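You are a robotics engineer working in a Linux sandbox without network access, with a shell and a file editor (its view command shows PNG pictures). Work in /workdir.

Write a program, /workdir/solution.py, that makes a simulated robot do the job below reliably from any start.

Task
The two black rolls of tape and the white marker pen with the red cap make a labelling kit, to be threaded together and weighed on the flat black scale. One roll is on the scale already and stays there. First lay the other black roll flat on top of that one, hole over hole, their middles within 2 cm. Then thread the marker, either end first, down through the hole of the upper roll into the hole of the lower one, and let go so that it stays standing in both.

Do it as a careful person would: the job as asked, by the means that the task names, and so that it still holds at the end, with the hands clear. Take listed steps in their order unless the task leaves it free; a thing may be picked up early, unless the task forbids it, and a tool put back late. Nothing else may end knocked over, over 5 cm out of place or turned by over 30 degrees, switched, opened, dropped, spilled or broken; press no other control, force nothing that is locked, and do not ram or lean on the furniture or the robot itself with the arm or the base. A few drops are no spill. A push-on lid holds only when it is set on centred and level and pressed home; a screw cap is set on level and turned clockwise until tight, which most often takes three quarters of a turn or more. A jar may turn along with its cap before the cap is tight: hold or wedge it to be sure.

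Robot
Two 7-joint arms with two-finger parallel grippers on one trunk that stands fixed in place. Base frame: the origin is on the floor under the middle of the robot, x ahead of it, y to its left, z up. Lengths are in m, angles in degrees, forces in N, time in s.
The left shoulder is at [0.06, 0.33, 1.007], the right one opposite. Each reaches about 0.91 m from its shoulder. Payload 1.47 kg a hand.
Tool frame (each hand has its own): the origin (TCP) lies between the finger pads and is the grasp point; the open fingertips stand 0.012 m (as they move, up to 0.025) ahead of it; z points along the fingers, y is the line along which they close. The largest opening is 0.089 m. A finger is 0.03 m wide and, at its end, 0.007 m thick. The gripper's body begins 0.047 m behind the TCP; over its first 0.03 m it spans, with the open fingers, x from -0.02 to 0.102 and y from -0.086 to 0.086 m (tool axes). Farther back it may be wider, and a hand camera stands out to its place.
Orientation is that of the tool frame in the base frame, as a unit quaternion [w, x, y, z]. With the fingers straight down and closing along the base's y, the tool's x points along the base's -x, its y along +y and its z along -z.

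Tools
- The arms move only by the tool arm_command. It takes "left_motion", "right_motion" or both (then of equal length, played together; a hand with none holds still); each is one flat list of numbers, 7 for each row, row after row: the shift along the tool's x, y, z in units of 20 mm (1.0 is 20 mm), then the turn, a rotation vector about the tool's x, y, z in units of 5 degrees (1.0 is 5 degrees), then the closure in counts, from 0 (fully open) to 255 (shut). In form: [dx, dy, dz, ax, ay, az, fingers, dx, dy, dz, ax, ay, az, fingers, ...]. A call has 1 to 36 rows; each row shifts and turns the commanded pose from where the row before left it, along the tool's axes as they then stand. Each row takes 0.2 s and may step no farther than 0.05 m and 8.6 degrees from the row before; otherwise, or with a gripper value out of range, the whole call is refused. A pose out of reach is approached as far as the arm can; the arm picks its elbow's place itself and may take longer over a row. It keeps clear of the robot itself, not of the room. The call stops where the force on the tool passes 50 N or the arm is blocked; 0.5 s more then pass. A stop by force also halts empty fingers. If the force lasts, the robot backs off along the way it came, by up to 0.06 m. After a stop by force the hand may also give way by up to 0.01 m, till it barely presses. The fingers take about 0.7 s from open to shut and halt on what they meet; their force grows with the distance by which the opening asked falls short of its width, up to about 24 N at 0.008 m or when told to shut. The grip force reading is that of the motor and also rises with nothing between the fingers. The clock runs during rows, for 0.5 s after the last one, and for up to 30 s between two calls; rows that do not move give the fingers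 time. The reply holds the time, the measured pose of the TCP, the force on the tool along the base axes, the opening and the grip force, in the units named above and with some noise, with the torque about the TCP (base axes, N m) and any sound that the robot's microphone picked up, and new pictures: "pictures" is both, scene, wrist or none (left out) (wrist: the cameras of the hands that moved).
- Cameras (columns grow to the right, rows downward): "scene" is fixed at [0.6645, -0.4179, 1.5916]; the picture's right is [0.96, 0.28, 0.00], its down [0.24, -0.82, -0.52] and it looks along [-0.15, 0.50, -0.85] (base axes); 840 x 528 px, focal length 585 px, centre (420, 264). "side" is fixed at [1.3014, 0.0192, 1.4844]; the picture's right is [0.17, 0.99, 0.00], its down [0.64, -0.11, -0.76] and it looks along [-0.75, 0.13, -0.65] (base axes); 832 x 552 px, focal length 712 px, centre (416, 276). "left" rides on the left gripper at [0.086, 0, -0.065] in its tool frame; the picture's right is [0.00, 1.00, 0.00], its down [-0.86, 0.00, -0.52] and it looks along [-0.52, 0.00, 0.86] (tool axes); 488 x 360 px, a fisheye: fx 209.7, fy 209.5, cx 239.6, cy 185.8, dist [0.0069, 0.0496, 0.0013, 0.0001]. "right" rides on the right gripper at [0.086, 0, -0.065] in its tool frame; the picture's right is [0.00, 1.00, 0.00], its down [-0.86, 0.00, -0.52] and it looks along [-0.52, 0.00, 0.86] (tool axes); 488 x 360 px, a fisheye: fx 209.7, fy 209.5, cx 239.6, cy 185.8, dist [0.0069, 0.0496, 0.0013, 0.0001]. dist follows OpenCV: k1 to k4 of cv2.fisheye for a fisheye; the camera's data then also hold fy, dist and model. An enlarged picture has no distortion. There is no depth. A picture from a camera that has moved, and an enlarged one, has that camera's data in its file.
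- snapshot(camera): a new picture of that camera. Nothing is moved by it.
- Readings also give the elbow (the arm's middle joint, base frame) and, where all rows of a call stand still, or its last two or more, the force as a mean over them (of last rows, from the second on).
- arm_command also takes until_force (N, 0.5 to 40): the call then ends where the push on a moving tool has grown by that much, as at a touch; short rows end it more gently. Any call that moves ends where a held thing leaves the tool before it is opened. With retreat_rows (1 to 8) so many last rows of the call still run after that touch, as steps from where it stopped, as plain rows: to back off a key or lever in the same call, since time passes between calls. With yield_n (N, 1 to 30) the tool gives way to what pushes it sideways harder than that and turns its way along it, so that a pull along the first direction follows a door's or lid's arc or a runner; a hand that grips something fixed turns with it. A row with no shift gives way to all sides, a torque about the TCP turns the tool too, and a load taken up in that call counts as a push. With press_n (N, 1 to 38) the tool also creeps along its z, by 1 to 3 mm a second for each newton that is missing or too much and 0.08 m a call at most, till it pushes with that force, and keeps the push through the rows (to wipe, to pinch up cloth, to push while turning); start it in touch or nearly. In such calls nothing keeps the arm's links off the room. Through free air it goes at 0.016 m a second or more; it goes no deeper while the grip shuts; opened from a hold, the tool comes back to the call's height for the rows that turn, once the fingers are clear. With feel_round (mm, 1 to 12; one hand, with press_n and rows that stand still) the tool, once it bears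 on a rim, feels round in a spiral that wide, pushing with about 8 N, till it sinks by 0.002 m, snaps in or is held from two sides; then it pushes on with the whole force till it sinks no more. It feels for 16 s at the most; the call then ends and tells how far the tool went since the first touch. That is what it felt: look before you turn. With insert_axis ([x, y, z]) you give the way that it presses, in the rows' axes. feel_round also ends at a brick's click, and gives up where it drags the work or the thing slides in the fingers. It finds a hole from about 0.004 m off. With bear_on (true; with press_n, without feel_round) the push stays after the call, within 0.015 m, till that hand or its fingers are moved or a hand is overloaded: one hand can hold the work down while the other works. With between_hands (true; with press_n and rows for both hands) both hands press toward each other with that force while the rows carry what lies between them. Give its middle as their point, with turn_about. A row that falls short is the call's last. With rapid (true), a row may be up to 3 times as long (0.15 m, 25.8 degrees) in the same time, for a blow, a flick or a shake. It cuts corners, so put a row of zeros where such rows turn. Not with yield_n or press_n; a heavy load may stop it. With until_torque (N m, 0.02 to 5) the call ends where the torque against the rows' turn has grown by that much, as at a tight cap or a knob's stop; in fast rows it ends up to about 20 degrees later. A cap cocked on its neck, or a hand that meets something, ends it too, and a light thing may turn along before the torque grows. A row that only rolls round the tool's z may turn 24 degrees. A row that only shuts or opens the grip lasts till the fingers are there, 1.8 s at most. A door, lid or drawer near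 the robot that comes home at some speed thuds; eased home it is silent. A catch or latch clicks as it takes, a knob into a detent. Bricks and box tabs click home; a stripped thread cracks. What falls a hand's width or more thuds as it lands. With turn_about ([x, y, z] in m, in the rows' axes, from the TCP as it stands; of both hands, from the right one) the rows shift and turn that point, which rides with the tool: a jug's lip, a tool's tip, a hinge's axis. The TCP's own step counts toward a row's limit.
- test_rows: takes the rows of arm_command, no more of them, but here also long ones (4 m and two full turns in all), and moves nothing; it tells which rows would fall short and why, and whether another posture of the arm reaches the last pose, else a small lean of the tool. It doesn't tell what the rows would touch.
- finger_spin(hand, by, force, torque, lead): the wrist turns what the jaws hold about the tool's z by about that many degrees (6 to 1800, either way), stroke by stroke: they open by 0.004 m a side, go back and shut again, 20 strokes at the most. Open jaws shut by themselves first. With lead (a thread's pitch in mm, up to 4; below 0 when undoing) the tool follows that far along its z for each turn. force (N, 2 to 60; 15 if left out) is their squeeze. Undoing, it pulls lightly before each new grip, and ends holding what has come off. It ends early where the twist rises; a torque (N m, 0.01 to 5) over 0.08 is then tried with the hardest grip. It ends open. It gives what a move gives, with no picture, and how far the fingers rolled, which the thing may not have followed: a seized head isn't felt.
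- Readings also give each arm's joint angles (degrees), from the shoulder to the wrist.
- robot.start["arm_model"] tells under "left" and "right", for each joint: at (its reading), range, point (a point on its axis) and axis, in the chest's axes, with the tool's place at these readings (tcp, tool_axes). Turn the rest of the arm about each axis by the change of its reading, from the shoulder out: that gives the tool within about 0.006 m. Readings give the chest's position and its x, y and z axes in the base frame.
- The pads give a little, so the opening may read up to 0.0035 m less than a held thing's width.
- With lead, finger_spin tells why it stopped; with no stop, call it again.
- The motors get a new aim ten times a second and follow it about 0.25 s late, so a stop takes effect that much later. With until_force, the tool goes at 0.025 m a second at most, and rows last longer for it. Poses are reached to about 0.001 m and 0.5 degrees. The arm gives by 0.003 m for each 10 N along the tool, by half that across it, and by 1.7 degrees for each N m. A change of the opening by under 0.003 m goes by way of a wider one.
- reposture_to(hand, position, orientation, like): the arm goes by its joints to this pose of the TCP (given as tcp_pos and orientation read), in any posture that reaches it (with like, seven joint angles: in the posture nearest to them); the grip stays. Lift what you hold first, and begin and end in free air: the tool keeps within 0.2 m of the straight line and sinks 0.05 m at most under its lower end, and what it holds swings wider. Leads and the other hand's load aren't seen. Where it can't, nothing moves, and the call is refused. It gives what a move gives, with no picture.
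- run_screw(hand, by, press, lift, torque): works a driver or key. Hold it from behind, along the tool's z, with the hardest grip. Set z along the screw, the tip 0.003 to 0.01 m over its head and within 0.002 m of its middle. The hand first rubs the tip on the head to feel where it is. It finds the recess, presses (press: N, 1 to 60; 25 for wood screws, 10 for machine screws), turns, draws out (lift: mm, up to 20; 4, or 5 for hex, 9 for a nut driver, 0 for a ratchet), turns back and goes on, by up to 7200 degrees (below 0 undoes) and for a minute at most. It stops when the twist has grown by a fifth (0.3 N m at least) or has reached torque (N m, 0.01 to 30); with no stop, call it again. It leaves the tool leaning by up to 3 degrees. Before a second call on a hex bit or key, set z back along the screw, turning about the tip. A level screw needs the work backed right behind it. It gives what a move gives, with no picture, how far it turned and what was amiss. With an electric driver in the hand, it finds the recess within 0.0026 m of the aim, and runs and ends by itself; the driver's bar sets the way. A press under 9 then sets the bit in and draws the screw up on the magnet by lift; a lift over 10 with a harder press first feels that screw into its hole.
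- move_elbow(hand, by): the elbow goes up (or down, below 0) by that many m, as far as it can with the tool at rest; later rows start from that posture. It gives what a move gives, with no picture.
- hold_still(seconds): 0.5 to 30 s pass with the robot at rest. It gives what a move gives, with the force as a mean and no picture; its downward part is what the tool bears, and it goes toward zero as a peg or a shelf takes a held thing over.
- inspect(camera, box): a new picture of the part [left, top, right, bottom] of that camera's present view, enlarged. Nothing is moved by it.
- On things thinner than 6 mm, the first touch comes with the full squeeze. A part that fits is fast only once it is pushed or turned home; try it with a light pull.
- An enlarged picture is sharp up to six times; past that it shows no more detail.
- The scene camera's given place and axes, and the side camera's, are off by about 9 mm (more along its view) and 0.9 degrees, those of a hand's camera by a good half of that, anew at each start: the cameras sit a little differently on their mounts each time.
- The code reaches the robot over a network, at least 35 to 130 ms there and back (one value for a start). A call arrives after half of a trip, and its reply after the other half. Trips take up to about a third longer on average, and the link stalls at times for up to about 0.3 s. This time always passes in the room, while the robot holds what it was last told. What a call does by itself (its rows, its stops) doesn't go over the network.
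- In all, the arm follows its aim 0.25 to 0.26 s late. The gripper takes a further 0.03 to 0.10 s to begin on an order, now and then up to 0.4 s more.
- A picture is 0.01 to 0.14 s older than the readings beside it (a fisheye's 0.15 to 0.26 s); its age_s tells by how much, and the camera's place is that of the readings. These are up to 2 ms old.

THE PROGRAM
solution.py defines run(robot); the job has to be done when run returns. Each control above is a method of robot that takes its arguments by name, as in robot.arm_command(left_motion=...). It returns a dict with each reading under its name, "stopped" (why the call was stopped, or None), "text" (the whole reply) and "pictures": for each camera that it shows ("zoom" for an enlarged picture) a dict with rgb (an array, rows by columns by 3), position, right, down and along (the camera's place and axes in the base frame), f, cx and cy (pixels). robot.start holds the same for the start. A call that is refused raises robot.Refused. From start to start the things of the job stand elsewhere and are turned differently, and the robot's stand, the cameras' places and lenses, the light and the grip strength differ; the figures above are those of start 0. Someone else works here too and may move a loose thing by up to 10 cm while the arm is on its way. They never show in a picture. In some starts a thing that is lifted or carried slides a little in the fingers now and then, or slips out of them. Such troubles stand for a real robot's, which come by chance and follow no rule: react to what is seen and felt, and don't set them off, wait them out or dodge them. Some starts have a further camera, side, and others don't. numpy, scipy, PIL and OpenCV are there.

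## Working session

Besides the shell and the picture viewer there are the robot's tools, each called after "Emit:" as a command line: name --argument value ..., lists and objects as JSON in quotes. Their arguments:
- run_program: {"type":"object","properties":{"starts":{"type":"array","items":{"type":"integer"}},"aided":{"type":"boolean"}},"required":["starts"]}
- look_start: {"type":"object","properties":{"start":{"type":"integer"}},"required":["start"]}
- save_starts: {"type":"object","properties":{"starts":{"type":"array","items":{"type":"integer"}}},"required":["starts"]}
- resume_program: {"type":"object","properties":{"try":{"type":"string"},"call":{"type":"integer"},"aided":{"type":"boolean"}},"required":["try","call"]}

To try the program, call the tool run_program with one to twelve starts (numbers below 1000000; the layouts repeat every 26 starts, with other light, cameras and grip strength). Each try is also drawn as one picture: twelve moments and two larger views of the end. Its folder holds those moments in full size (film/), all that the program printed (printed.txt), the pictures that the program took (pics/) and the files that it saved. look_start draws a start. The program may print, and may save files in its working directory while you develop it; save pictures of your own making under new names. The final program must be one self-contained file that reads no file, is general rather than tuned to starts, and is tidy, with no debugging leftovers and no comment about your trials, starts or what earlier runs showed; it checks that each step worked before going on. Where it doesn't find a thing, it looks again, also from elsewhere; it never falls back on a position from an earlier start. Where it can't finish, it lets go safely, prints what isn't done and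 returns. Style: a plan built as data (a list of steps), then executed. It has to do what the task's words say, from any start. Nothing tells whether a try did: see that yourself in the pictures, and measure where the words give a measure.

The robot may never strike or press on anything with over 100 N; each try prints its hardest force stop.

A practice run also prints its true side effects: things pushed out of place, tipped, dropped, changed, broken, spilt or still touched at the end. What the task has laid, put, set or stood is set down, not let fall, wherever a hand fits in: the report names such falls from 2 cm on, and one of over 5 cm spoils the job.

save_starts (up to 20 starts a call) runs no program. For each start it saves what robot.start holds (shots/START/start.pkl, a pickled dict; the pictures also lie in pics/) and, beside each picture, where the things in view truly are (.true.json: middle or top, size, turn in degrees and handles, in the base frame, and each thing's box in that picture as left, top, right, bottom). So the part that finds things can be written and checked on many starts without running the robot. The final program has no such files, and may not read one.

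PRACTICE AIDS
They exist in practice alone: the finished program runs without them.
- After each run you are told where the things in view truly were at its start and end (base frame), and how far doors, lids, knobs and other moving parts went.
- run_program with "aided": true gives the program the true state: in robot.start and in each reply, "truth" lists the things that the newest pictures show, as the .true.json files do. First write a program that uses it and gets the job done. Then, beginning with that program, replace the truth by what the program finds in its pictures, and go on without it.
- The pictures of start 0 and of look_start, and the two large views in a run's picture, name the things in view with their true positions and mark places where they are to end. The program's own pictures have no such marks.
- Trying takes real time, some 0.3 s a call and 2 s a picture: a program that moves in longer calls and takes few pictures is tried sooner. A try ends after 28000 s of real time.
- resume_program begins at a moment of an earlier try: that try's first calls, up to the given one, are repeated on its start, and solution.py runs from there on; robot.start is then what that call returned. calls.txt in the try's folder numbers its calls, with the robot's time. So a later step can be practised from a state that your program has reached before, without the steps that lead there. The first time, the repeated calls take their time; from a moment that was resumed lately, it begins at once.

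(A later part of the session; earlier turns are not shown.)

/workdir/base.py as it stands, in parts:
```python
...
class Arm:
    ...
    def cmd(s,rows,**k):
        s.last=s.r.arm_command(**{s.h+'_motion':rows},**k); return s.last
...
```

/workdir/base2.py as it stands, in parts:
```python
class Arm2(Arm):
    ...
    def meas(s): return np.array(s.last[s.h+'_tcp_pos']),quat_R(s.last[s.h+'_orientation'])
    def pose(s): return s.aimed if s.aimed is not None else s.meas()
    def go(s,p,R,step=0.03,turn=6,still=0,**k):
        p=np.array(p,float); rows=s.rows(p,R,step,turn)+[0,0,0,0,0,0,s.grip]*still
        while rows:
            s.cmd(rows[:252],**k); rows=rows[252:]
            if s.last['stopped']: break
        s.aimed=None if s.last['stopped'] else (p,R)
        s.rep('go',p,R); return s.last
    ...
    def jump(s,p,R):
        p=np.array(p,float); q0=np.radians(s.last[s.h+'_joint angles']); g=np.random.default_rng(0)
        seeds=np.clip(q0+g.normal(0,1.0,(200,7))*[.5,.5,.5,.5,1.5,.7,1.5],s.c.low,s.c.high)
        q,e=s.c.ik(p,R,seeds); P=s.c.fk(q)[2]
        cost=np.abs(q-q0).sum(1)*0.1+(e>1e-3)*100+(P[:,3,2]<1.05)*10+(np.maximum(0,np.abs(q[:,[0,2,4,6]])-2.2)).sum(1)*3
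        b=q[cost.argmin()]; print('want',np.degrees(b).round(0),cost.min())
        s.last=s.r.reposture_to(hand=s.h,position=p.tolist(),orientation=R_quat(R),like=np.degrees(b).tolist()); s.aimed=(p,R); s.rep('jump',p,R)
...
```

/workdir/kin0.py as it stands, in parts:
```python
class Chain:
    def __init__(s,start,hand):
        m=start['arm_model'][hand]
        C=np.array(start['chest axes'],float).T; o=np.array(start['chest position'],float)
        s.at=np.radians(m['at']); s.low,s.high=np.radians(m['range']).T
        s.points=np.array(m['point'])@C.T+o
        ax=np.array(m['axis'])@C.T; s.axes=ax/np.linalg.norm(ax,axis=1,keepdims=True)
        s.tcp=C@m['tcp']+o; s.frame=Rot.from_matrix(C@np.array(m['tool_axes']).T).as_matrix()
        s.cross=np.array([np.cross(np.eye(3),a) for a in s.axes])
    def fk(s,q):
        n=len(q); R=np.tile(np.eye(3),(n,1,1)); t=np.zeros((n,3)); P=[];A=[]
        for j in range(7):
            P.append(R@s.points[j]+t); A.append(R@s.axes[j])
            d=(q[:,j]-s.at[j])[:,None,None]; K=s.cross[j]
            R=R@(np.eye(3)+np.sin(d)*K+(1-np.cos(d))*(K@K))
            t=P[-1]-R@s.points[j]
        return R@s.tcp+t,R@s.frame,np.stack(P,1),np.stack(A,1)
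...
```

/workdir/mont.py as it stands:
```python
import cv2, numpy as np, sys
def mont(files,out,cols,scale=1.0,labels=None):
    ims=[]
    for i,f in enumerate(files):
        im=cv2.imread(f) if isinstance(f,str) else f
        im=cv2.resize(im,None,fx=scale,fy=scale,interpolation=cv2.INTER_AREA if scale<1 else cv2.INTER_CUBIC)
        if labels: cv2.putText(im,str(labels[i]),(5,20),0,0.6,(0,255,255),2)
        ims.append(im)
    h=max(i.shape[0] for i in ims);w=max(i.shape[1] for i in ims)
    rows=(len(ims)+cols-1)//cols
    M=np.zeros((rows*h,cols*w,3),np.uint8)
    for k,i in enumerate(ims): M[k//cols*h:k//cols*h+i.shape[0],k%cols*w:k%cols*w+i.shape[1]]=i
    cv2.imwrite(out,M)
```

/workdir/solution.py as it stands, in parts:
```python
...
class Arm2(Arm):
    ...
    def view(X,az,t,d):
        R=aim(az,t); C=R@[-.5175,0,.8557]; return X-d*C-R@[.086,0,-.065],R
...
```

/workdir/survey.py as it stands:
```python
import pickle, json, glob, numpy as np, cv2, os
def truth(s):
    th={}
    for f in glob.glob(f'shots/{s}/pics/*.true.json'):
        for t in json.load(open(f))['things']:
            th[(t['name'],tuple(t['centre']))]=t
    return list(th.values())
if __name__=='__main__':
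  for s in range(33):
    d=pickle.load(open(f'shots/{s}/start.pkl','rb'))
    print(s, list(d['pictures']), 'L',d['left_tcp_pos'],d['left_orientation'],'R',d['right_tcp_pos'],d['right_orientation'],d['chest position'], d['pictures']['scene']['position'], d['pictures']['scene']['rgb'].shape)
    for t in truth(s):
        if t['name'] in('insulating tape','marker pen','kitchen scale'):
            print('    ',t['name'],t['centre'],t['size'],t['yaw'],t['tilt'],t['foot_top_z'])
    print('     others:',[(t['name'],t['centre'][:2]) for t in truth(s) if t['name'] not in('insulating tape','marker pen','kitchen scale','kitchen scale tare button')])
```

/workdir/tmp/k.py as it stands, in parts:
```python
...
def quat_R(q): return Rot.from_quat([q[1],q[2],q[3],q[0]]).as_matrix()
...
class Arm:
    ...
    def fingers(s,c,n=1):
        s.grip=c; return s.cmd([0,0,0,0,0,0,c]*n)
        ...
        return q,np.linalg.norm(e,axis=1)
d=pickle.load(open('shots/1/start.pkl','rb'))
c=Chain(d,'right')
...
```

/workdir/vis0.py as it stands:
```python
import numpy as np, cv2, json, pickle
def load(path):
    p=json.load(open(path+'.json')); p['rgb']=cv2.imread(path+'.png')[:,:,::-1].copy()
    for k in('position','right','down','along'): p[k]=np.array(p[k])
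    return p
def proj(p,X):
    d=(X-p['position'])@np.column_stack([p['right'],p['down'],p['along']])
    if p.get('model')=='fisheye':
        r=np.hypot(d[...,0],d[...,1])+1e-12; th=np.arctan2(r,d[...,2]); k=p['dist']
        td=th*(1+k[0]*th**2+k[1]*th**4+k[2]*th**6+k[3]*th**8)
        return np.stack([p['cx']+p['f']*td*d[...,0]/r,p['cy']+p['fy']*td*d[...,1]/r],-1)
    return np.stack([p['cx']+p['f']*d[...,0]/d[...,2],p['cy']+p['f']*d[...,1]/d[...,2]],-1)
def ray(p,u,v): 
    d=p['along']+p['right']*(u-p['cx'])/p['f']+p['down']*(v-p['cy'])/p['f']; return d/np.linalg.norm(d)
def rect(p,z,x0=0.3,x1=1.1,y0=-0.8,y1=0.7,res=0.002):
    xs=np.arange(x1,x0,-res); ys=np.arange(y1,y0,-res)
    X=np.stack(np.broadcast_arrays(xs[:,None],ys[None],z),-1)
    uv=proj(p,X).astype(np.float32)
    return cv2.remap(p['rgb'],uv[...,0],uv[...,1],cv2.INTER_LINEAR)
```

View /workdir/tmp/a.png

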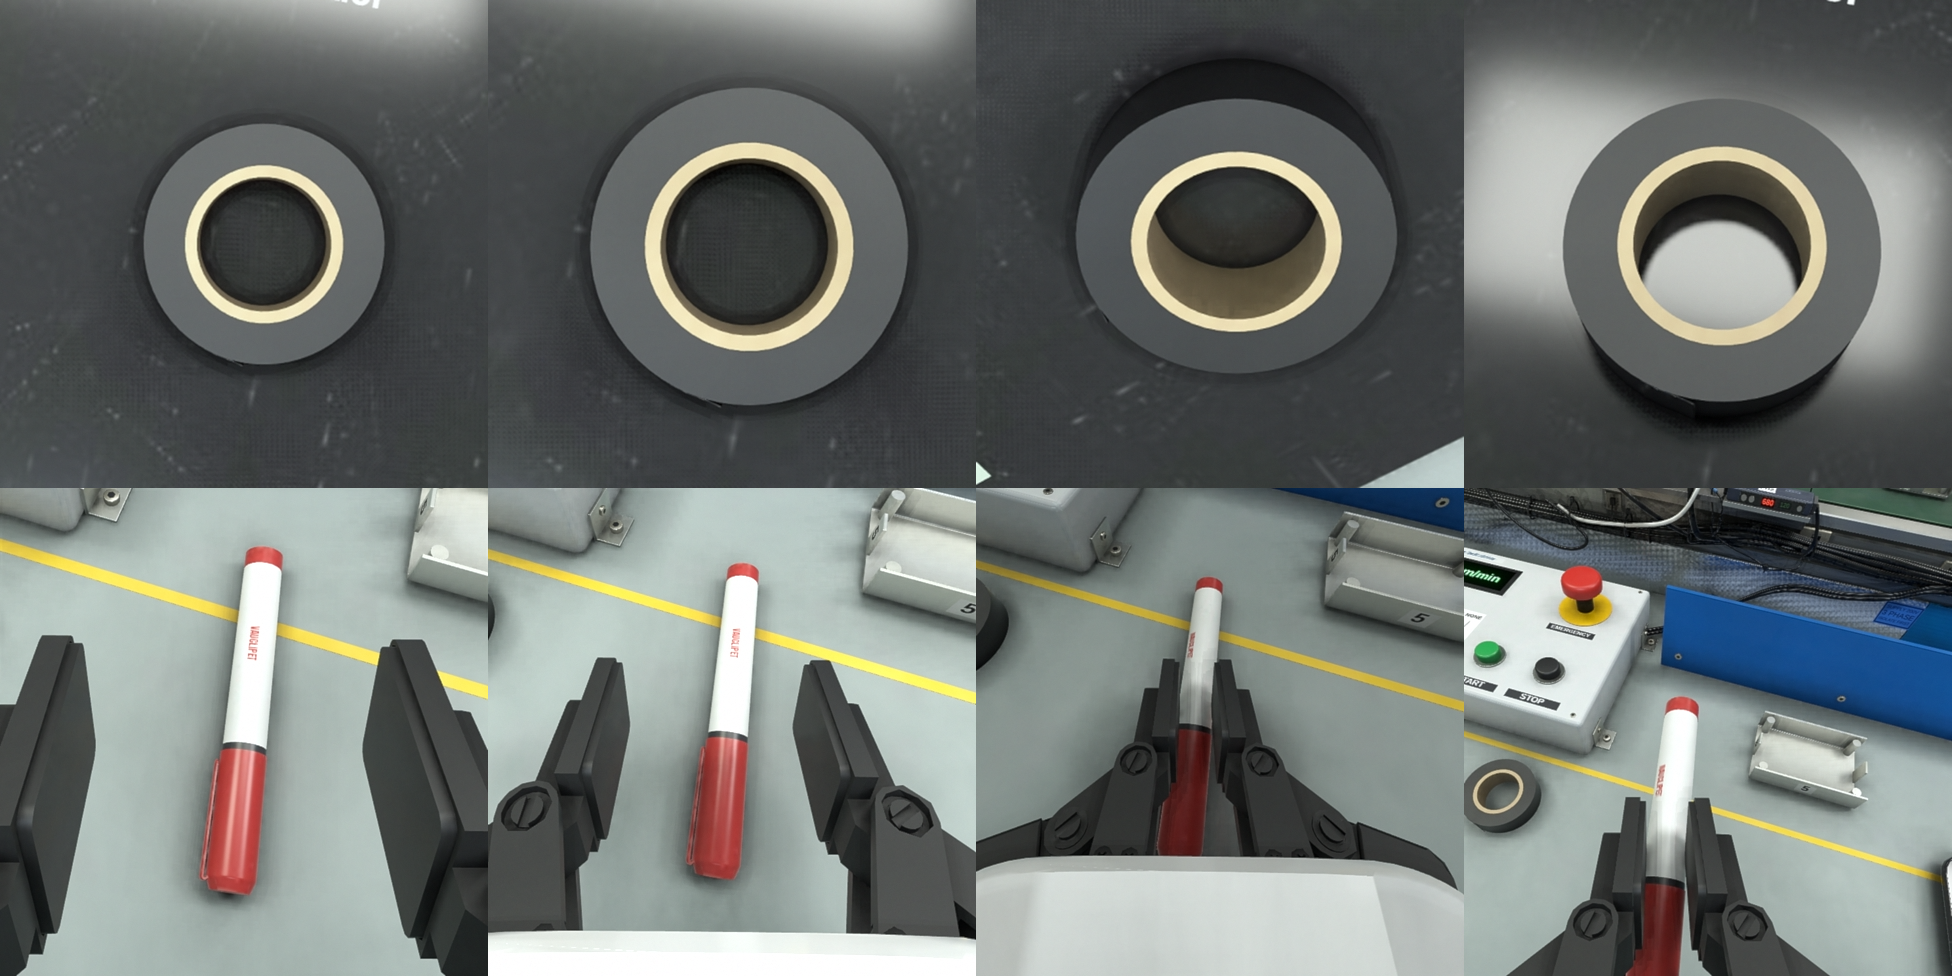

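```bash
cd /workdir; cat base.py kin0.py > tmp/k.py; cat >> tmp/k.py <<'E'
import sys; sys.path.insert(0,'.')
from vis0 import *
from scipy.optimize import least_squares
from scipy.ndimage import map_coordinates, gaussian_filter
d=pickle.load(open('shots/1/start.pkl','rb'))
c=Chain(d,'right')
a,b=np.radians([21.9, 51.5, 39.8, 94.4, 56.7, -52.9, -61.9]),np.radians([-50,61,86,91,126,-41,-9])
print(c.fk(a+np.linspace(0,1,7)[:,None]*(b-a))[0].round(3))
log=pickle.load(open('runs/004_start1/log_right.pkl','rb'))
def edges(pic,cen,r0,w):
    g=gaussian_filter(pic['rgb'].astype(float).mean(2),0.8)
    an=np.linspace(0,2*np.pi,90,endpoint=False); rs=r0+np.linspace(-w,w,121)
    U=np.stack([np.cos(an),np.sin(an),0*an],1); X=cen+U[:,None]*rs[None,:,None]; uv=proj(pic,X)
    pr=map_coordinates(g,[uv[...,1],uv[...,0]],order=3); return uv,np.gradient(pr,axis=1)
obs=[]
for tag,pic,p,q,box,tr in log:
    if tag!='ring': continue
    im=pic['rgb'].astype(int); m=((im[...,0]-im[...,2]>35)&(im[...,0]>190)).astype(np.uint8)
    cn=max(cv2.findContours(m,cv2.RETR_EXTERNAL,cv2.CHAIN_APPROX_NONE)[0],key=cv2.contourArea)[:,0].astype(float)
    def fit(uv,cen,r=0.0205):
        D=np.array([ray(pic,*x) for x in uv])
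        def res(c_):
            t=(c_[2]-pic['position'][2])/D[:,2]; X=pic['position']+D*t[:,None]; return (np.linalg.norm(X[:,:2]-c_[:2],axis=1)-r)/t*pic['f']
        s=least_squares(res,cen,loss='soft_l1',f_scale=.3,x_scale=1e-3); return s.x,np.std(s.fun)
    cen,_=fit(cn,np.array([.668,-.223,.757]))
    for it in range(2):
        uv,g=edges(pic,cen,0.0205,0.0012); k=g.argmin(1); cen,sd=fit(uv[np.arange(90),k],cen)
    uv,g=edges(pic,cen,0.0175,0.0012); ri=0.0175+np.median(np.linspace(-.0012,.0012,121)[g.argmax(1)])
    uv,g=edges(pic,cen,0.031,0.0012); ro=0.031+np.median(np.linspace(-.0012,.0012,121)[np.abs(g).argmax(1)])
    C=np.column_stack([pic['right'],pic['down'],pic['along']]); obs.append((pic['position'],C,C.T@(cen-pic['position'])))
    print(cen.round(4),round(sd,2),'inner %.2f outer %.2f'%(ri*1e3,ro*1e3),pic['f'], (quat_R(q).T@(pic['position']-p)).round(4), (quat_R(q).T@C)[:,2].round(4))
def res(x):
    out=[]
    for p,C,m in obs:
        e=Rot.from_rotvec(x[6:9]).as_matrix().T@(C.T@(x[:3]-p)-x[3:6])-m*x[9]; u=m/np.linalg.norm(m)
        out+=list((e-u*(e@u))/1e-4+u*(e@u)/4e-4)
    return np.array(out+list(x[3:6]/.004)+list(x[6:9]/.007)+[(x[9]-1)/.02])
s=least_squares(res,[.668,-.223,.757,0,0,0,0,0,0,1.],x_scale=1e-3); print(s.x.round(5),np.degrees(s.x[6:9])); print(s.fun[:-7].reshape(-1,3).round(1)); print(np.sqrt(np.diag(np.linalg.inv(s.jac.T@s.jac))).round(5))
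x=s.x
tag,pic,*_=log[8]; C=np.column_stack([pic['right'],pic['down'],pic['along']]); pic=dict(pic); pic['position']=pic['position']+C@x[3:6]; C=C@Rot.from_rotvec(x[6:9]).as_matrix(); pic['right'],pic['down'],pic['along']=C.T
u=np.array([np.cos(np.radians(10)),np.sin(np.radians(10)),0]); v=np.cross([0,0,1],u)
S=np.arange(-.08,.08,1e-4); W=np.arange(-.015,.015,1e-4); X=np.array([.703,.082,.729])+S[None,:,None]*u+W[:,None,None]*v
uv=proj(pic,X).astype(np.float32); im=cv2.remap(pic['rgb'],uv[...,0],uv[...,1],cv2.INTER_CUBIC)[:,:,::-1].copy()
for k in range(0,1600,50): cv2.line(im,(k,0),(k,20 if k%100==0 else 10),(0,0,0)); 
for k in range(0,1600,100): cv2.putText(im,str(k//10-80),(k,35),0,.5,(0,0,0))
cv2.imwrite('tmp/a.png',im); print(pic['position'])
E
python3 tmp/k.py
```

```text
[[ 0.637  0.077  0.899]
 [ 0.658 -0.003  0.863]
 [ 0.663 -0.069  0.839]
 [ 0.659 -0.12   0.832]
 [ 0.654 -0.16   0.845]
 [ 0.652 -0.196  0.879]
 [ 0.654 -0.234  0.933]]
[ 0.6691 -0.2274  0.7515] 0.07 inner 17.40 outer 31.22 1100.8 [ 0.087   0.     -0.0654] [-0.5181 -0.002   0.8553]
[ 0.6683 -0.2261  0.7514] 0.09 inner 17.42 outer 31.22 1041.2 [ 0.0869  0.0001 -0.0653] [-0.5183 -0.0021  0.8552]
[ 0.666  -0.2252  0.7515] 0.07 inner 17.42 outer 31.22 1046.4 [ 0.0868 -0.0001 -0.0654] [-0.5186 -0.0016  0.855 ]
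[ 0.6709 -0.2243  0.7521] 0.08 inner 17.42 outer 31.22 1051.6 [ 0.0866  0.     -0.0656] [-0.5168 -0.0019  0.8561]
[ 0.6687 -0.2269  0.7517] 0.23 inner 17.41 outer 31.22 1161.2 [ 0.0862  0.0002 -0.0655] [-0.5158 -0.0019  0.8567]
[ 0.6709 -0.2253  0.7525] 0.14 inner 17.42 outer 31.20 1048.9 [ 0.0867  0.0004 -0.0649] [-0.5173 -0.002   0.8558]
[ 0.6666 -0.2267  0.7518] 0.1 inner 17.40 outer 31.22 946.9 [ 0.0864  0.0001 -0.0656] [-5.174e-01 -1.000e-04  8.557e-01]
[ 6.6757e-01 -2.2248e-01  7.5827e-01 -5.1000e-04 -6.5000e-04 -4.7700e-03
 -5.4400e-03 -1.5040e-02  1.3000e-04  9.9127e-01] [-0.31156423 -0.86178157  0.00730972]
[[-3.  -1.2  1.2]
 [-1.1 -2.2 -0.8]
 [ 5.1 -0.4 -0.6]
 [-1.2  0.6  1.1]
 [ 4.4  3.  -1.1]
 [ 2.4  2.6  0.4]
 [-6.5 -2.3 -0.6]]
[8.00e-05 9.00e-05 1.70e-04 2.80e-04 2.80e-04 1.05e-03 1.26e-03 1.26e-03
 6.94e-03 4.72e-03]
[0.64800249 0.08273353 0.90200825]
```

View /workdir/tmp/a.png

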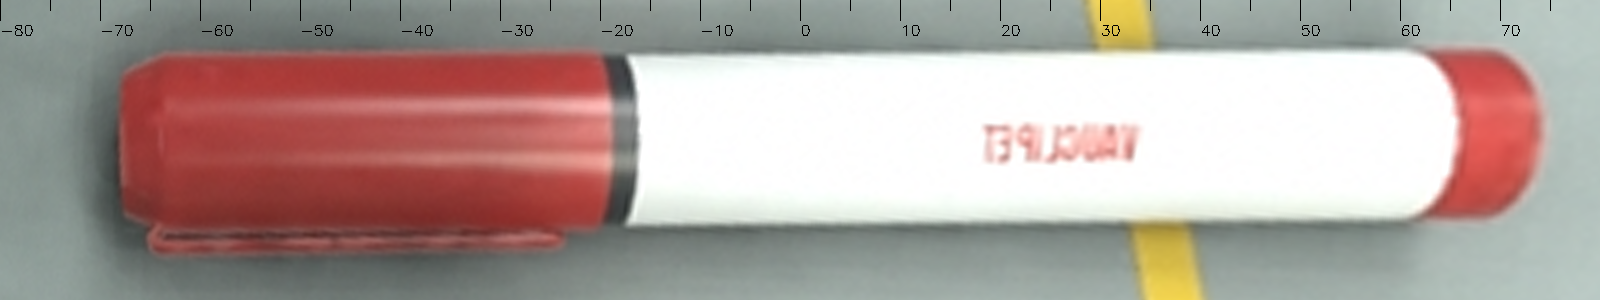

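```bash
cd /workdir; mkdir -p src; cat > src/a_head.py <<'E'
"""Stack the loose tape roll on the one on the scale, then stand the marker in both holes.

The fixed cameras tell roughly where things lie. Each hand camera is calibrated on a roll's
cardboard core and then measures the things closely, on the bench and in the fingers.
"""
from dataclasses import dataclass

import cv2
import numpy as np
from scipy.optimize import least_squares
from scipy.spatial.transform import Rotation

UP = np.array([0.0, 0.0, 1.0])

# The things (m).
ROLL_RADIUS, ROLL_HEIGHT, CORE_RADIUS, HOLE_RADIUS = 0.031, 0.019, 0.02036, 0.0173
PEN_HALF, PEN_RADIUS, CAP_RADIUS = 0.0675, 0.0085, 0.0088
CAP_EDGE, BAND_EDGE, PLUG_EDGE = -0.0195, -0.017, 0.061  # from the middle, away from the cap
SCALE_HEIGHT, SCALE_RADIUS = 0.018, 0.16
BENCH_GUESS = 0.72  # only serves the first look, which measures the height

# The hand, in its tool frame (m).
MAX_OPENING, FINGER_HALF = 0.089, 0.015
CAMERA_AT = np.array([0.086, 0.0, -0.065])
CAMERA_ALONG = np.array([-0.5175, 0.0, 0.8557])


class Setback(Exception):
    """An attempt at a step went wrong; the step may look again and start over."""


# ---------------------------------------------------------------------------- geometry

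def unit(v):
    return v / np.linalg.norm(v, axis=-1, keepdims=True)


def turn(vector):
    return Rotation.from_rotvec(vector).as_matrix()


def angle_between(a, b):
    return float(np.degrees(np.arccos(np.clip(unit(a) @ unit(b), -1, 1))))


def flat_distance(a, b):
    return float(np.hypot(a[0] - b[0], a[1] - b[1]))


def heading(azimuth):
    return np.array([np.cos(np.radians(azimuth)), np.sin(np.radians(azimuth)), 0.0])


def azimuth_of(v):
    return float(np.degrees(np.arctan2(v[1], v[0])))


def across(axis):
    """Two unit vectors square to the axis and to each other."""
    first = unit(np.cross(axis, np.eye(3)[np.abs(axis).argmin()]))
    return first, np.cross(axis, first)


def circle(axis, count):
    first, second = across(axis)
    angles = np.linspace(0, 2 * np.pi, count, endpoint=False)[:, None]
    return np.cos(angles) * first + np.sin(angles) * second


def swing(a, b):
    """The smallest rotation that takes direction a to direction b."""
    axis = np.cross(a, b)
    return turn(axis / (np.linalg.norm(axis) + 1e-12) * np.radians(angle_between(a, b)))


def aim(azimuth, tilt):
    """Tool axes: camera toward the azimuth, fingers tilted that way from straight down."""
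    cos, sin = np.cos(np.radians(tilt)), np.sin(np.radians(tilt))
    x, z = cos * heading(azimuth) + sin * UP, sin * heading(azimuth) - cos * UP
    return np.column_stack([x, np.cross(z, x), z])


@dataclass
class Pose:
    """Place and axes of a tool or a camera in the base frame."""
    at: np.ndarray
    axes: np.ndarray

    def moved(self, shift):
        return Pose(self.at + shift, self.axes)

    def outward(self, points):
        return self.at + points @ self.axes.T

    def inward(self, points):
        return (points - self.at) @ self.axes

    def towards(self, other, part):
        step = Rotation.from_matrix(self.axes.T @ other.axes).as_rotvec()
        return Pose(self.at + part * (other.at - self.at), self.axes @ turn(part * step))

    def gap(self, other):
        """Distance (m) and angle (degrees) to another pose."""
        angle = Rotation.from_matrix(self.axes.T @ other.axes).magnitude()
        return float(np.linalg.norm(other.at - self.at)), float(np.degrees(angle))


@dataclass
class Thing:
    """A roll (middle of its top face, axis) or the marker (middle, axis away from the cap)."""
    at: np.ndarray
    axis: np.ndarray
    score: float = 0.0

    def seen_from(self, pose):
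        return Thing(pose.inward(self.at), self.axis @ pose.axes, self.score)

    def carried_by(self, pose):
        return Thing(pose.outward(self.at), pose.axes @ self.axis, self.score)

E
cat > src/b_vision.py <<'E'

# ---------------------------------------------------------------------------- pictures

class View:
    """A picture with its camera; mount is the measured error of the camera's given pose."""

    def __init__(self, picture, mount=np.zeros(6)):
        self.picture = picture
        axes = np.column_stack([picture["right"], picture["down"], picture["along"]])
        axes = Rotation.from_matrix(axes).as_matrix()
        self.pose = Pose(np.array(picture["position"]) + axes @ mount[:3], axes @ turn(mount[3:]))
        self.rgb = np.asarray(picture["rgb"], np.float32)

    def project(self, points):
        lens, local = self.picture, self.pose.inward(points)
        off_axis = np.hypot(local[..., 0], local[..., 1]) + 1e-9
        angle = np.arctan2(off_axis, local[..., 2])
        if lens.get("model") == "fisheye":
            radius = angle * (1 + sum(k * angle ** (2 * n + 2) for n, k in enumerate(lens["dist"])))
        else:
            radius = np.tan(np.minimum(angle, 1.5))
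        spread = local[..., :2] * (radius / off_axis)[..., None]
        return spread * [lens["f"], lens.get("fy", lens["f"])] + [lens["cx"], lens["cy"]]

    def shows(self, points):
        pixels = self.project(points)
        return np.all((pixels > 1) & (pixels < np.array(self.rgb.shape[1::-1]) - 2), axis=-1)

    def sample(self, points, image=None):
        """The image's values where a two-dimensional array of points shows."""
        pixels = np.clip(self.project(points), -9, 9999).astype(np.float32)
        return cv2.remap(self.rgb if image is None else image, pixels, None, cv2.INTER_LINEAR)

    def pixel_size(self, point):
        return np.linalg.norm(point - self.pose.at) / self.picture["f"]


def level_grid(height, xs, ys):
    return np.stack(np.broadcast_arrays(xs[:, None], ys[None, :], height), axis=-1)


def lightness(rgb):
    return np.log(rgb.mean(axis=-1) + 12)


def redness(rgb):
    return (rgb[..., 0] - rgb[..., 1:].max(axis=-1)) / (rgb[..., 0] + 25)


def warmth(rgb):
    return (rgb[..., 0] - rgb[..., 2]) / (rgb[..., 0] + rgb[..., 2] + 30)


def peaks(values, floor, count, window=15):
    """Row and column of the highest local maxima."""
    found = np.argwhere((values >= cv2.dilate(values, np.ones((window, window)))) & (values > floor))
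    return found[np.argsort(-values[found[:, 0], found[:, 1]])[:count]]


def distinct(things, apart):
    """The best of each cluster of finds, best first."""
    kept = []
    for thing in sorted(things, key=lambda t: -t.score):
        if all(np.linalg.norm(thing.at - other.at) > apart for other in kept):
            kept.append(thing)
    return kept


def find_rolls(view, grid, axis=UP):
    """Rolls whose top face lies about in the grid's plane: a tan ring within a dark one."""
    cell = np.linalg.norm(grid[0, 1] - grid[0, 0])
    half = int(0.028 / cell)
    radius = np.hypot(*np.mgrid[-half:half + 1, -half:half + 1]) * cell
    core = (np.abs(radius - 0.0188) < 0.0022).astype(np.float32)
    tape = (np.abs(radius - 0.0258) < 0.0025).astype(np.float32)
    top = view.sample(grid)
    match = cv2.filter2D(lightness(top) + 2 * warmth(top), -1, core / core.sum() - tape / tape.sum())
    spokes = circle(axis, 24)[:, None] * np.linspace(0.016, 0.028, 13)[None, :, None]
    rolls = []
    for row, column in peaks(match, 0.2, 30):
        points = grid[row, column] + spokes
        rgb = view.sample(points)
        light, warm = lightness(rgb), warmth(rgb)
        contrast = light[:, :6].max(axis=1) - light[:, 8:].mean(axis=1)
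        tan = warm[:, 1:5].mean(axis=1) - np.median(warm[:, 8:])
        plain = np.median(np.abs(light[:, 9:12] - np.median(light[:, 9:12])))
        if (view.shows(points).mean() > 0.9 and np.quantile(tan, 0.25) > 0.035 and plain < 0.15
                and np.median(redness(rgb[:, 1:5])) < 0.25 and np.quantile(contrast, 0.2) > 0.25):
            rolls.append(Thing(grid[row, column], axis, float(np.quantile(contrast, 0.2))))
    return distinct(rolls, 0.03)


def pen_points(view, middles, axes, stations, sideways):
    """Points of many marker poses: so far along the axis, so many radii across the line of sight."""
    centres = middles[:, None] + axes[:, None] * stations[None, :, None]
    side = unit(np.cross(axes, view.pose.at - middles))[:, None]
    front = np.cross(side, axes[:, None])
    bulge = np.sqrt(np.maximum(0, 1 - sideways ** 2))
    return centres + PEN_RADIUS * (side * sideways[None, :, None] + front * bulge[None, :, None])


def pen_likeness(view, middles, axes):
    """How well each pose shows a red cap, a pale barrel and a red plug, with no red around."""
    cap, barrel = np.linspace(-0.062, -0.025, 6), np.linspace(-0.011, 0.053, 8)

    def colours(stations, sideways):
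        along, side = (part.ravel() for part in np.meshgrid(stations, sideways))
        return view.sample(pen_points(view, middles, axes, along, side))

    def red(rgb):
        return np.clip(redness(rgb) / 0.4, 0, 1).mean(axis=1)

    cap_rgb, barrel_rgb = colours(cap, [-0.55, 0, 0.55]), colours(barrel, [-0.5, 0, 0.5])
    pale = lightness(barrel_rgb).mean(axis=1)
    beside = np.maximum(*(lightness(colours(barrel, [side])).mean(axis=1) for side in (-1.8, 1.8)))
    return (red(cap_rgb) - red(barrel_rgb) - red(colours(cap, [-1.9, 1.9]))
            - red(colours([-0.077, 0.079], [0.0])) + 0.7 * red(colours([0.0645], [-0.4, 0, 0.4]))
            + np.clip(2 * (pale - beside), -0.5, 0.4)
            + np.clip(pale - lightness(cap_rgb).mean(axis=1) - 0.5, -0.5, 0))


def climb(rate, spread, rounds=7, count=500):
    """The parameters that rate highest, by a random search that narrows round by round."""
    random = np.random.default_rng(0)
    best, spread = np.zeros(len(spread)), np.diag(spread)
    for _ in range(rounds):
        trials = best + random.normal(size=(count, len(best))) @ spread
        trials[0] = best
        rates = rate(trials)
        top = trials[np.argsort(-rates)[:count // 12]]
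        best = top[0]
        spread = np.linalg.cholesky(np.cov(top.T) + 0.1 * spread.T @ spread).T
    return best, float(rates.max())


def find_pens(view, grid):
    """Markers that lie about in the grid's plane, sought around the patches of red."""
    cell = np.linalg.norm(grid[0, 1] - grid[0, 0])
    red = cv2.GaussianBlur(np.clip(redness(view.sample(grid)), 0, 0.45), None, 0.008 / cell)
    ways = np.array([heading(azimuth) for azimuth in range(0, 360, 5)] * 3)
    reaches = np.repeat([0.036, 0.043, 0.05], len(ways) // 3)[:, None]
    pens = []
    for row, column in peaks(red, 0.13, 14):
        middles = grid[row, column] + reaches * ways
        rates = pen_likeness(view, middles, ways)
        if rates.max() < 0.6:
            continue
        middle, way = middles[rates.argmax()], ways[rates.argmax()]
        side = np.cross(UP, way)

        def poses(trials):
            return (middle + trials[:, :1] * way + trials[:, 1:2] * side,
                    unit(way + trials[:, 2:] * side))

        best, score = climb(lambda trials: pen_likeness(view, *poses(trials)), [0.004, 0.003, 0.06], 4, 150)
        if score > 1.15:
            pens.append(Thing(*(part[0] for part in poses(best[None])), score))
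    return distinct(pens, 0.05)

E
cat > t_find.py <<'E'
import sys,pickle,time
exec(open('src/a_head.py').read()+open('src/b_vision.py').read())
from survey import truth
import glob
xs=np.arange(0.35,1.05,0.002); ys=np.arange(-0.7,0.7,0.002)
S=sorted(int(p.split('/')[1]) for p in glob.glob('shots/*/start.pkl'))
for s in S:
    d=pickle.load(open(f'shots/{s}/start.pkl','rb')); T=truth(s)
    R=[np.array(t['centre'])+[0,0,.0095] for t in T if t['name']=='insulating tape']; R.sort(key=lambda r:r[2]); M=[t for t in T if t['name']=='marker pen'][0]
    out=f'{s:3d} '; t0=time.time()
    for c in ('scene','side','left','right'):
        if c not in d['pictures']: continue
        v=View(d['pictures'][c]); out+=' |'+c[:2]
        for r in find_rolls(v,level_grid(0.748,xs,ys)):
            e=[flat_distance(r.at,x) for x in R]; k=np.argmin(e)
            out+=' %s%.1f(%d)'%('LS'[k],r.score,e[k]*1e3) if e[k]<.06 else ' FALSE-R%.2f%s'%(r.score,r.at[:2].round(2))
        for r in find_pens(v,level_grid(0.729,xs,ys)):
            e=flat_distance(r.at,M['centre'])
            out+=' P%.1f(%d,%d)'%(r.score,e*1e3,angle_between(-r.axis,heading(M['yaw']))) if e<.06 else ' FALSE-P%.2f%s'%(r.score,r.at[:2].round(2))
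    print(out,'%.1fs'%(time.time()-t0))
E
python3 t_find.py
```

```text
  0  |sc S0.8(9) L0.8(29) P2.1(18,3) FALSE-P1.15[0.82 0.57] |si S1.0(16) L1.0(0) P2.1(4,2) |le P1.6(13,3) |ri S0.3(15) 1.4s
  1  |sc S0.9(14) L0.8(11) P2.1(8,1) |si S1.0(9) L1.0(6) P2.1(2,1) |le L0.6(14) S0.4(2) P1.9(10,1) |ri S0.5(2) P1.2(7,6) 1.2s
  2  |sc S1.0(19) L0.8(18) P2.1(19,1) |si L1.0(5) S0.9(16) P2.1(9,1) |le L0.3(20) P1.4(12,4) |ri S0.3(2) P1.7(4,1) 1.0s
  3  |sc S1.0(14) L0.8(7) P2.1(11,1) FALSE-P1.23[0.9  0.27] FALSE-P1.17[0.84 0.54] |si S1.1(0) L1.0(20) P1.9(13,3) |le |ri S0.4(16) P2.0(13,0) 1.0s
  4  |sc S1.1(7) L1.0(20) P2.0(14,2) FALSE-P1.16[0.82 0.26] |si L1.1(5) S1.0(11) P2.1(7,0) |le |ri S0.4(12) P1.9(1,0) 1.0s
  5  |sc L1.1(9) S0.9(8) P2.1(2,2) |si S1.0(23) L0.8(13) P2.1(14,0) |le L0.5(6) P1.8(6,1) FALSE-P1.17[0.86 0.65] |ri L0.5(19) S0.3(6) P2.0(8,0) 0.9s
  6  |sc S1.0(24) L0.8(16) P2.0(16,1) |si L1.0(11) S1.0(33) P2.0(15,3) |le P1.8(25,1) |ri 0.9s
  7  |sc L0.9(17) S0.9(44) P1.9(25,2) |si S1.0(20) L0.9(8) P2.1(12,0) FALSE-P1.22[0.7  0.61] |le |ri P1.7(4,1) 1.1s
  8  |sc L0.9(35) S0.9(16) P1.9(29,1) |si S1.1(2) L0.9(13) P2.0(11,3) |le P2.0(7,0) |ri S0.4(12) P1.7(10,0) 1.0s
  9  |sc L0.9(20) S0.9(9) P2.1(20,2) FALSE-P1.22[0.72 0.64] |si L0.7(4) S0.6(16) P2.1(5,1) |le L0.5(5) P2.1(1,0) |ri L0.6(6) S0.5(10) P2.1(9,0) 1.1s
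 10  |sc S0.9(14) L0.8(14) P2.1(17,1) FALSE-P1.23[0.77 0.59] |si S1.0(11) L0.8(15) P2.1(15,3) |le L0.3(12) P2.0(10,1) |ri S0.4(8) L0.3(36) P2.0(15,0) FALSE-P1.22[0.89 0.61] 1.0s
 11  |sc S1.0(20) L0.9(12) P2.1(20,1) |si L0.8(8) S0.8(11) P2.1(6,0) FALSE-P1.17[0.78 0.59] |le P2.0(12,0) |ri S0.6(0) P1.8(20,1) 1.0s
 12  |sc L0.9(1) S0.9(12) P2.1(3,2) FALSE-P1.28[0.79 0.6 ] |si S1.0(12) L0.9(2) P2.1(0,0) |le L0.6(10) S0.3(14) P2.1(6,0) |ri S0.4(11) L0.4(12) P2.1(5,0) 1.2s
 13  |sc S0.9(17) L0.8(7) P2.1(12,1) |si L0.9(4) S0.8(11) P2.1(4,2) |le S0.4(8) L0.4(7) P1.7(1,0) |ri S0.5(8) L0.4(9) P2.1(1,2) 1.0s
 14  |sc L0.9(25) S0.9(8) P2.0(14,2) |si L1.0(5) S1.0(15) P2.0(7,0) |le L0.4(1) P1.8(6,0) |ri S0.3(4) P1.8(6,0) 1.1s
 15  |sc S1.1(14) L0.9(9) P2.0(9,3) |si S0.9(2) L0.8(11) P2.1(3,2) |le L0.4(10) S0.3(1) P1.9(4,0) |ri S0.5(12) P2.0(14,1) 1.1s
 16  |sc S1.1(24) L0.8(15) P2.1(21,2) |si L1.1(7) S0.7(10) P2.1(6,1) |le L0.6(11) S0.4(4) P2.1(9,1) |ri S0.7(5) L0.4(39) P2.0(13,1) 1.0s
 17  |sc S1.1(39) L1.0(14) P1.6(25,1) FALSE-P1.18[0.81 0.19] |si S1.2(5) FALSE-R0.64[ 0.88 -0.43] P2.1(13,2) |le P2.0(1,0) |ri S0.5(4) L0.5(24) P2.1(5,0) 1.0s
 18  |sc S1.1(26) L0.8(14) P2.1(17,2) |si S0.9(10) L0.8(17) P2.1(13,1) FALSE-P1.23[0.81 0.69] |le P1.9(14,0) |ri P1.8(10,2) 1.0s
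 19  |sc L1.0(18) S1.0(23) P2.1(21,2) |si S1.2(21) L1.1(7) P2.1(6,0) |le |ri S0.4(5) P2.1(7,0) FALSE-P1.20[0.95 0.66] 1.1s
 20  |sc S1.0(28) L1.0(12) P2.0(18,3) |si L0.9(12) S0.9(14) P2.1(2,0) |le L0.4(6) P1.9(1,1) |ri S0.5(10) L0.3(32) P2.0(14,3) 1.1s
 21  |sc L1.0(19) S0.9(24) P2.1(16,0) |si S1.1(4) L1.0(11) P2.1(8,1) |le L0.5(10) P2.0(4,0) |ri L0.6(19) S0.5(2) P1.9(9,0) 1.1s
 22  |sc S0.8(4) L0.7(18) P2.1(6,2) |si S1.1(2) L0.6(15) P2.1(12,2) |le L0.6(14) S0.3(10) P2.0(3,2) |ri L0.5(6) S0.5(12) P2.1(2,1) 1.1s
 23  |sc L1.2(9) S1.1(12) P2.0(12,3) |si L1.1(14) S1.1(20) FALSE-R0.49[ 0.87 -0.48] P1.9(12,3) |le L0.3(14) P1.7(12,0) |ri L0.4(12) P2.1(0,1) 1.3s
 24  |sc S1.1(6) L1.0(10) P2.0(7,2) |si S0.9(6) L0.9(11) P2.0(7,1) |le S0.6(4) L0.6(8) P2.1(5,0) FALSE-P1.20[0.77 0.6 ] |ri S0.4(6) P1.8(6,1) 1.2s
 25  |sc S1.0(20) L0.9(39) P2.0(29,1) |si L0.8(10) S0.7(15) P2.0(15,1) |le L0.6(7) P1.8(12,1) |ri L0.7(11) S0.5(13) P1.9(20,2) 1.0s
 26  |sc S0.9(9) L0.8(36) P2.0(20,2) |si S1.1(18) L0.9(6) P2.1(7,1) |le L0.3(12) P1.8(9,0) |ri S0.4(15) 1.1s
 27  |sc S0.9(19) L0.8(18) P1.9(18,0) |si S1.1(8) L1.1(16) P2.0(10,4) |le P1.8(3,1) |ri P1.6(19,1) 1.3s
 28  |sc S1.1(12) L1.0(15) P2.1(2,0) |si S0.9(14) L0.8(29) P2.1(22,1) |le P2.0(9,1) |ri S0.3(6) P2.1(6,1) 1.0s
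 29  |sc S1.0(9) L0.7(8) P2.1(10,0) |si S1.0(7) L0.8(4) P2.0(7,0) |le L0.3(23) P1.9(11,0) |ri P2.1(11,1) 1.0s
 30  |sc S0.8(5) L0.7(12) P2.1(3,1) FALSE-P1.17[0.78 0.66] |si S1.2(13) L1.1(26) P2.1(28,2) |le P1.5(29,6) |ri P1.8(8,1) 0.9s
 31  |sc S1.1(21) L0.9(4) P2.0(14,0) |si L1.0(0) S0.9(16) P2.1(6,2) |le L0.4(18) P1.8(10,2) |ri S0.3(2) P1.8(7,0) 0.8s
 32  |sc S1.0(38) L0.7(20) P2.1(18,2) |si S1.0(6) L0.8(2) P1.9(1,2) |le P1.9(15,3) |ri P1.9(3,0) 1.0s
```

```bash
cd /workdir; python3 - <<'E'
exec(open('src/a_head.py').read()+open('src/b_vision.py').read())
import pickle
from mont import mont
ims=[]
for s,h in ((24,'right'),(11,'left')):
    d=pickle.load(open(f'shots/{s}/start.pkl','rb')); v=View(d['pictures']['scene']); p=np.array(d[h+'_tcp_pos'])
    ys=np.arange(-.11,.11,.0004); zs=np.arange(.17,-.04,-.0004)
    X=p+np.stack(np.broadcast_arrays(0.005,ys[None],zs[:,None]),-1)
    im=(255*(v.sample(X)/255)**.6).astype(np.uint8)[:,:,::-1].copy()
    for k in range(0,550,25): cv2.line(im,(k,0),(k,524),(0,200,255) if k==275 else (120,160,120),1); cv2.line(im,(0,k),(549,k),(0,200,255) if k==425 else (120,160,120),1)
    ims.append(im)
mont(ims,'tmp/a.png',2)
E
```

```text
(no output)
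```

View /workdir/tmp/a.png

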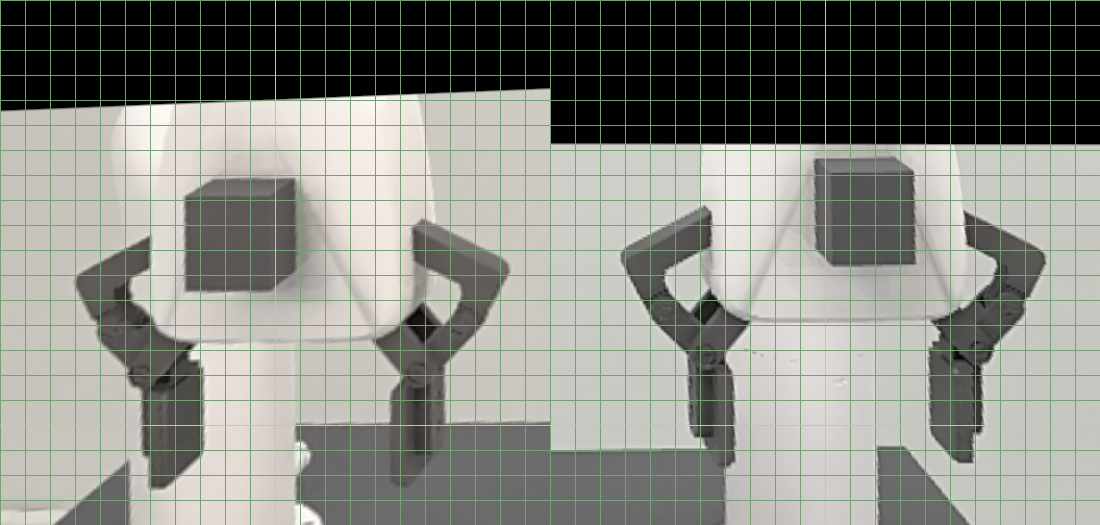

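```bash
cd /workdir; cat base.py kin0.py base2.py > solution.py; cat >> solution.py <<'E'
def run(robot):
    a=Arm2(robot,'right'); R=aim(10,15); p=np.array([.62,-.1,.9])
    a.jump(p,R)
    def e(): return np.round((a.meas()[0]-p)*1e3,1).tolist()
    for d in ([.1,0,0],[-.1,0,-.05],[0,.1,0],[0,0,-.01]):
        p=p+d; a.go(p,R); out=[]
        for k in range(3): a.last=robot.hold_still(seconds=0.5); out.append(e())
        for k in range(2): a.fingers(0); out.append(e())
        print('  hold',out); out=[]
        for k in range(4):
            err=p-a.meas()[0]; a.cmd([float(v) for v in R.T@err/.02]+[0,0,0,0]+[0]*7); out.append(e())
        print('  corr',out); a.aimed=None; a.go(p,R)
    for k in range(3):
        p=p+[0,0,-.02]; a.go(p,R,step=.002,until_force=2)
    r=robot.test_rows(right_motion=[0,1,0,0,0,0,0]); print({k:v for k,v in r.items() if k!='truth'})
    r=robot.hold_still(seconds=1); print(list(r))
    r=robot.arm_command(right_motion=[0,2,0,0,0,0,0]*14); print(r['stopped'],'|',r['text'].split('\n')[-1],[k for k in r][20:])
E
```

```text
(no output)
```

Emit:
run_program --starts '[13]'

```text
start 13: the program ran to its end; ended at 62 s after 51 calls; force stops 0; side effects: none; picture: runs/005_start13/film.png
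truly, at the start (base frame, m): insulating tape middle [0.572, 0.286, 0.729], turned -101.0 degrees; insulating tape middle [0.56, -0.1, 0.747], turned -90.0 degrees; marker pen middle [0.559, 0.11, 0.729], turned 166.0 degrees; kitchen scale tare button middle [0.456, -0.155, 0.739], slid to -0.0 (shut 0.0, open 0.002); kitchen scale middle [0.542, -0.1, 0.729], turned -90.0 degrees
truly, at the end (base frame, m): insulating tape middle [0.572, 0.286, 0.729], turned -101.0 degrees; insulating tape middle [0.56, -0.1, 0.747], turned -90.0 degrees; marker pen middle [0.559, 0.11, 0.729], turned 166.0 degrees; right switch lead middle [0.924, -0.283, 0.853]; circuit board middle [1.082, -0.512, 0.857], turned -82.0 degrees; kitchen scale tare button middle [0.456, -0.155, 0.739], slid to -0.0 (shut 0.0, open 0.002)
truly, parts that move: kitchen scale tare button slides from 0 (shut) to 2 (open) mm: -0 at the start, -0 to -0 on the way, -0 at the end; black stop button slides from 0 (shut) to 5 (open) mm: -0 at the start, -0 to -0 on the way, -0 at the end; red emergency stop slides from 0 (shut) to 8 (open) mm: 0 at the start, 0 to 0 on the way, 0 at the end; green start button slides from 0 (shut) to 5 (open) mm: -0 at the start, -0 to -0 on the way, -0 at the end; station selector turns from 0 (shut) to 120 (open) degrees: 60 at the start, 60 to 60 on the way, 60 at the end
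40.2, -22.6, 78.4, 15.3, 49.6, 1.7] w 0.0887 0.1 t 15.5
go [ 0.62 -0.1   0.85] err [0.  0.5 0.4] 0.12 None [45.2, 26.6, -23.8, 109.2, 12.1, 32.0, 5.7] w 0.0887 0.0 t 16.9
  hold [[0.4, 0.5, 0.3], [0.4, 0.5, 0.3], [0.4, 0.5, 0.3], [0.4, 0.5, 0.3], [0.4, 0.5, 0.3]]
  corr [[0.1, 0.1, -0.1], [0.1, -0.1, -0.2], [0.1, -0.1, -0.1], [0.1, -0.1, -0.1]]
go [ 0.62 -0.1   0.85] err [ 0.1 -0.1 -0.1] 0.21 None [45.1, 26.7, -23.7, 109.1, 12.2, 32.2, 5.5] w 0.0887 0.0 t 26.7
go [0.62 0.   0.85] err [-0.1 -0.  -0.2] 0.34 None [50.6, 34.7, -22.2, 96.2, 10.3, 37.9, 16.3] w 0.0887 0.0 t 28.1
  hold [[-0.3, -0.1, -0.2], [-0.3, -0.1, -0.3], [-0.3, -0.1, -0.2], [-0.3, -0.1, -0.3], [-0.3, -0.1, -0.2]]
  corr [[-0.3, -0.1, -0.2], [0.2, -1.1, 0.6], [0.7, 0.1, -0.3], [-0.5, -0.2, 0.6]]
go [0.62 0.   0.85] err [-0.1  0.1  0.1] 0.60 None [50.3, 34.3, -21.8, 96.9, 10.8, 36.8, 15.8] w 0.0887 0.1 t 37.9
go [0.62 0.   0.84] err [ 0.9 -0.3 -0.6] 0.60 None [49.9, 35.3, -21.3, 97.1, 11.1, 35.6, 15.6] w 0.0887 0.0 t 38.7
  hold [[0.6, -0.2, -0.8], [0.6, -0.2, -0.8], [0.6, -0.2, -0.8], [0.6, -0.2, -0.8], [0.6, -0.2, -0.8]]
  corr [[-0.5, 0.2, 0.4], [0.4, 0.4, 0.3], [-0.7, 0.0, 0.4], [0.3, 0.3, -0.8]]
go [0.62 0.   0.84] err [ 0.7 -0.7  0.2] 0.54 None [49.9, 35.5, -21.4, 96.5, 10.6, 36.6, 15.4] w 0.0887 0.1 t 48.5
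go [0.62 0.   0.82] err [ 0.1 -0.4 -0.2] 0.54 None [49.4, 37.3, -20.6, 97.1, 11.2, 34.1, 15.2] w 0.0887 0.2 t 51.2
go [0.62 0.   0.8 ] err [-0.3 -0.4 -1.3] 0.54 None [48.8, 39.4, -19.7, 97.4, 11.8, 31.7, 15.0] w 0.0887 0.1 t 54.1
go [0.62 0.   0.78] err [-0.7 -1.  -2. ] 0.54 None [48.2, 41.5, -18.8, 97.6, 12.4, 29.3, 14.7] w 0.0887 0.0 t 56.9
{'stopped': None, 'text': 'every row is in reach', 'every row is in reach': '', 'pictures': {}}
['stopped', 'text', 't', 'left_tcp_pos', 'left_orientation', 'left_wrist_force', 'left_mean force', 'left_wrist_torque', 'left_grip_width', 'left_gripper_force', 'left_joint angles', 'left_elbow', 'right_tcp_pos', 'right_orientation', 'right_wrist_force', 'right_mean force', 'right_wrist_torque', 'right_grip_width', 'right_gripper_force', 'right_joint angles', 'right_elbow', 'chest position', 'chest axes', 'pictures']
stopped in row 14 (right hand): the arm was blocked; the commanded pose is now the measured one | stopped in row 14 (right hand): the arm was blocked; the commanded pose is now the measured one ['the right wrist leant on something, up to 14 N', 'chest position', 'chest axes', 'stops so far', 'stopped in row 14 (right hand)', 'pictures']
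```

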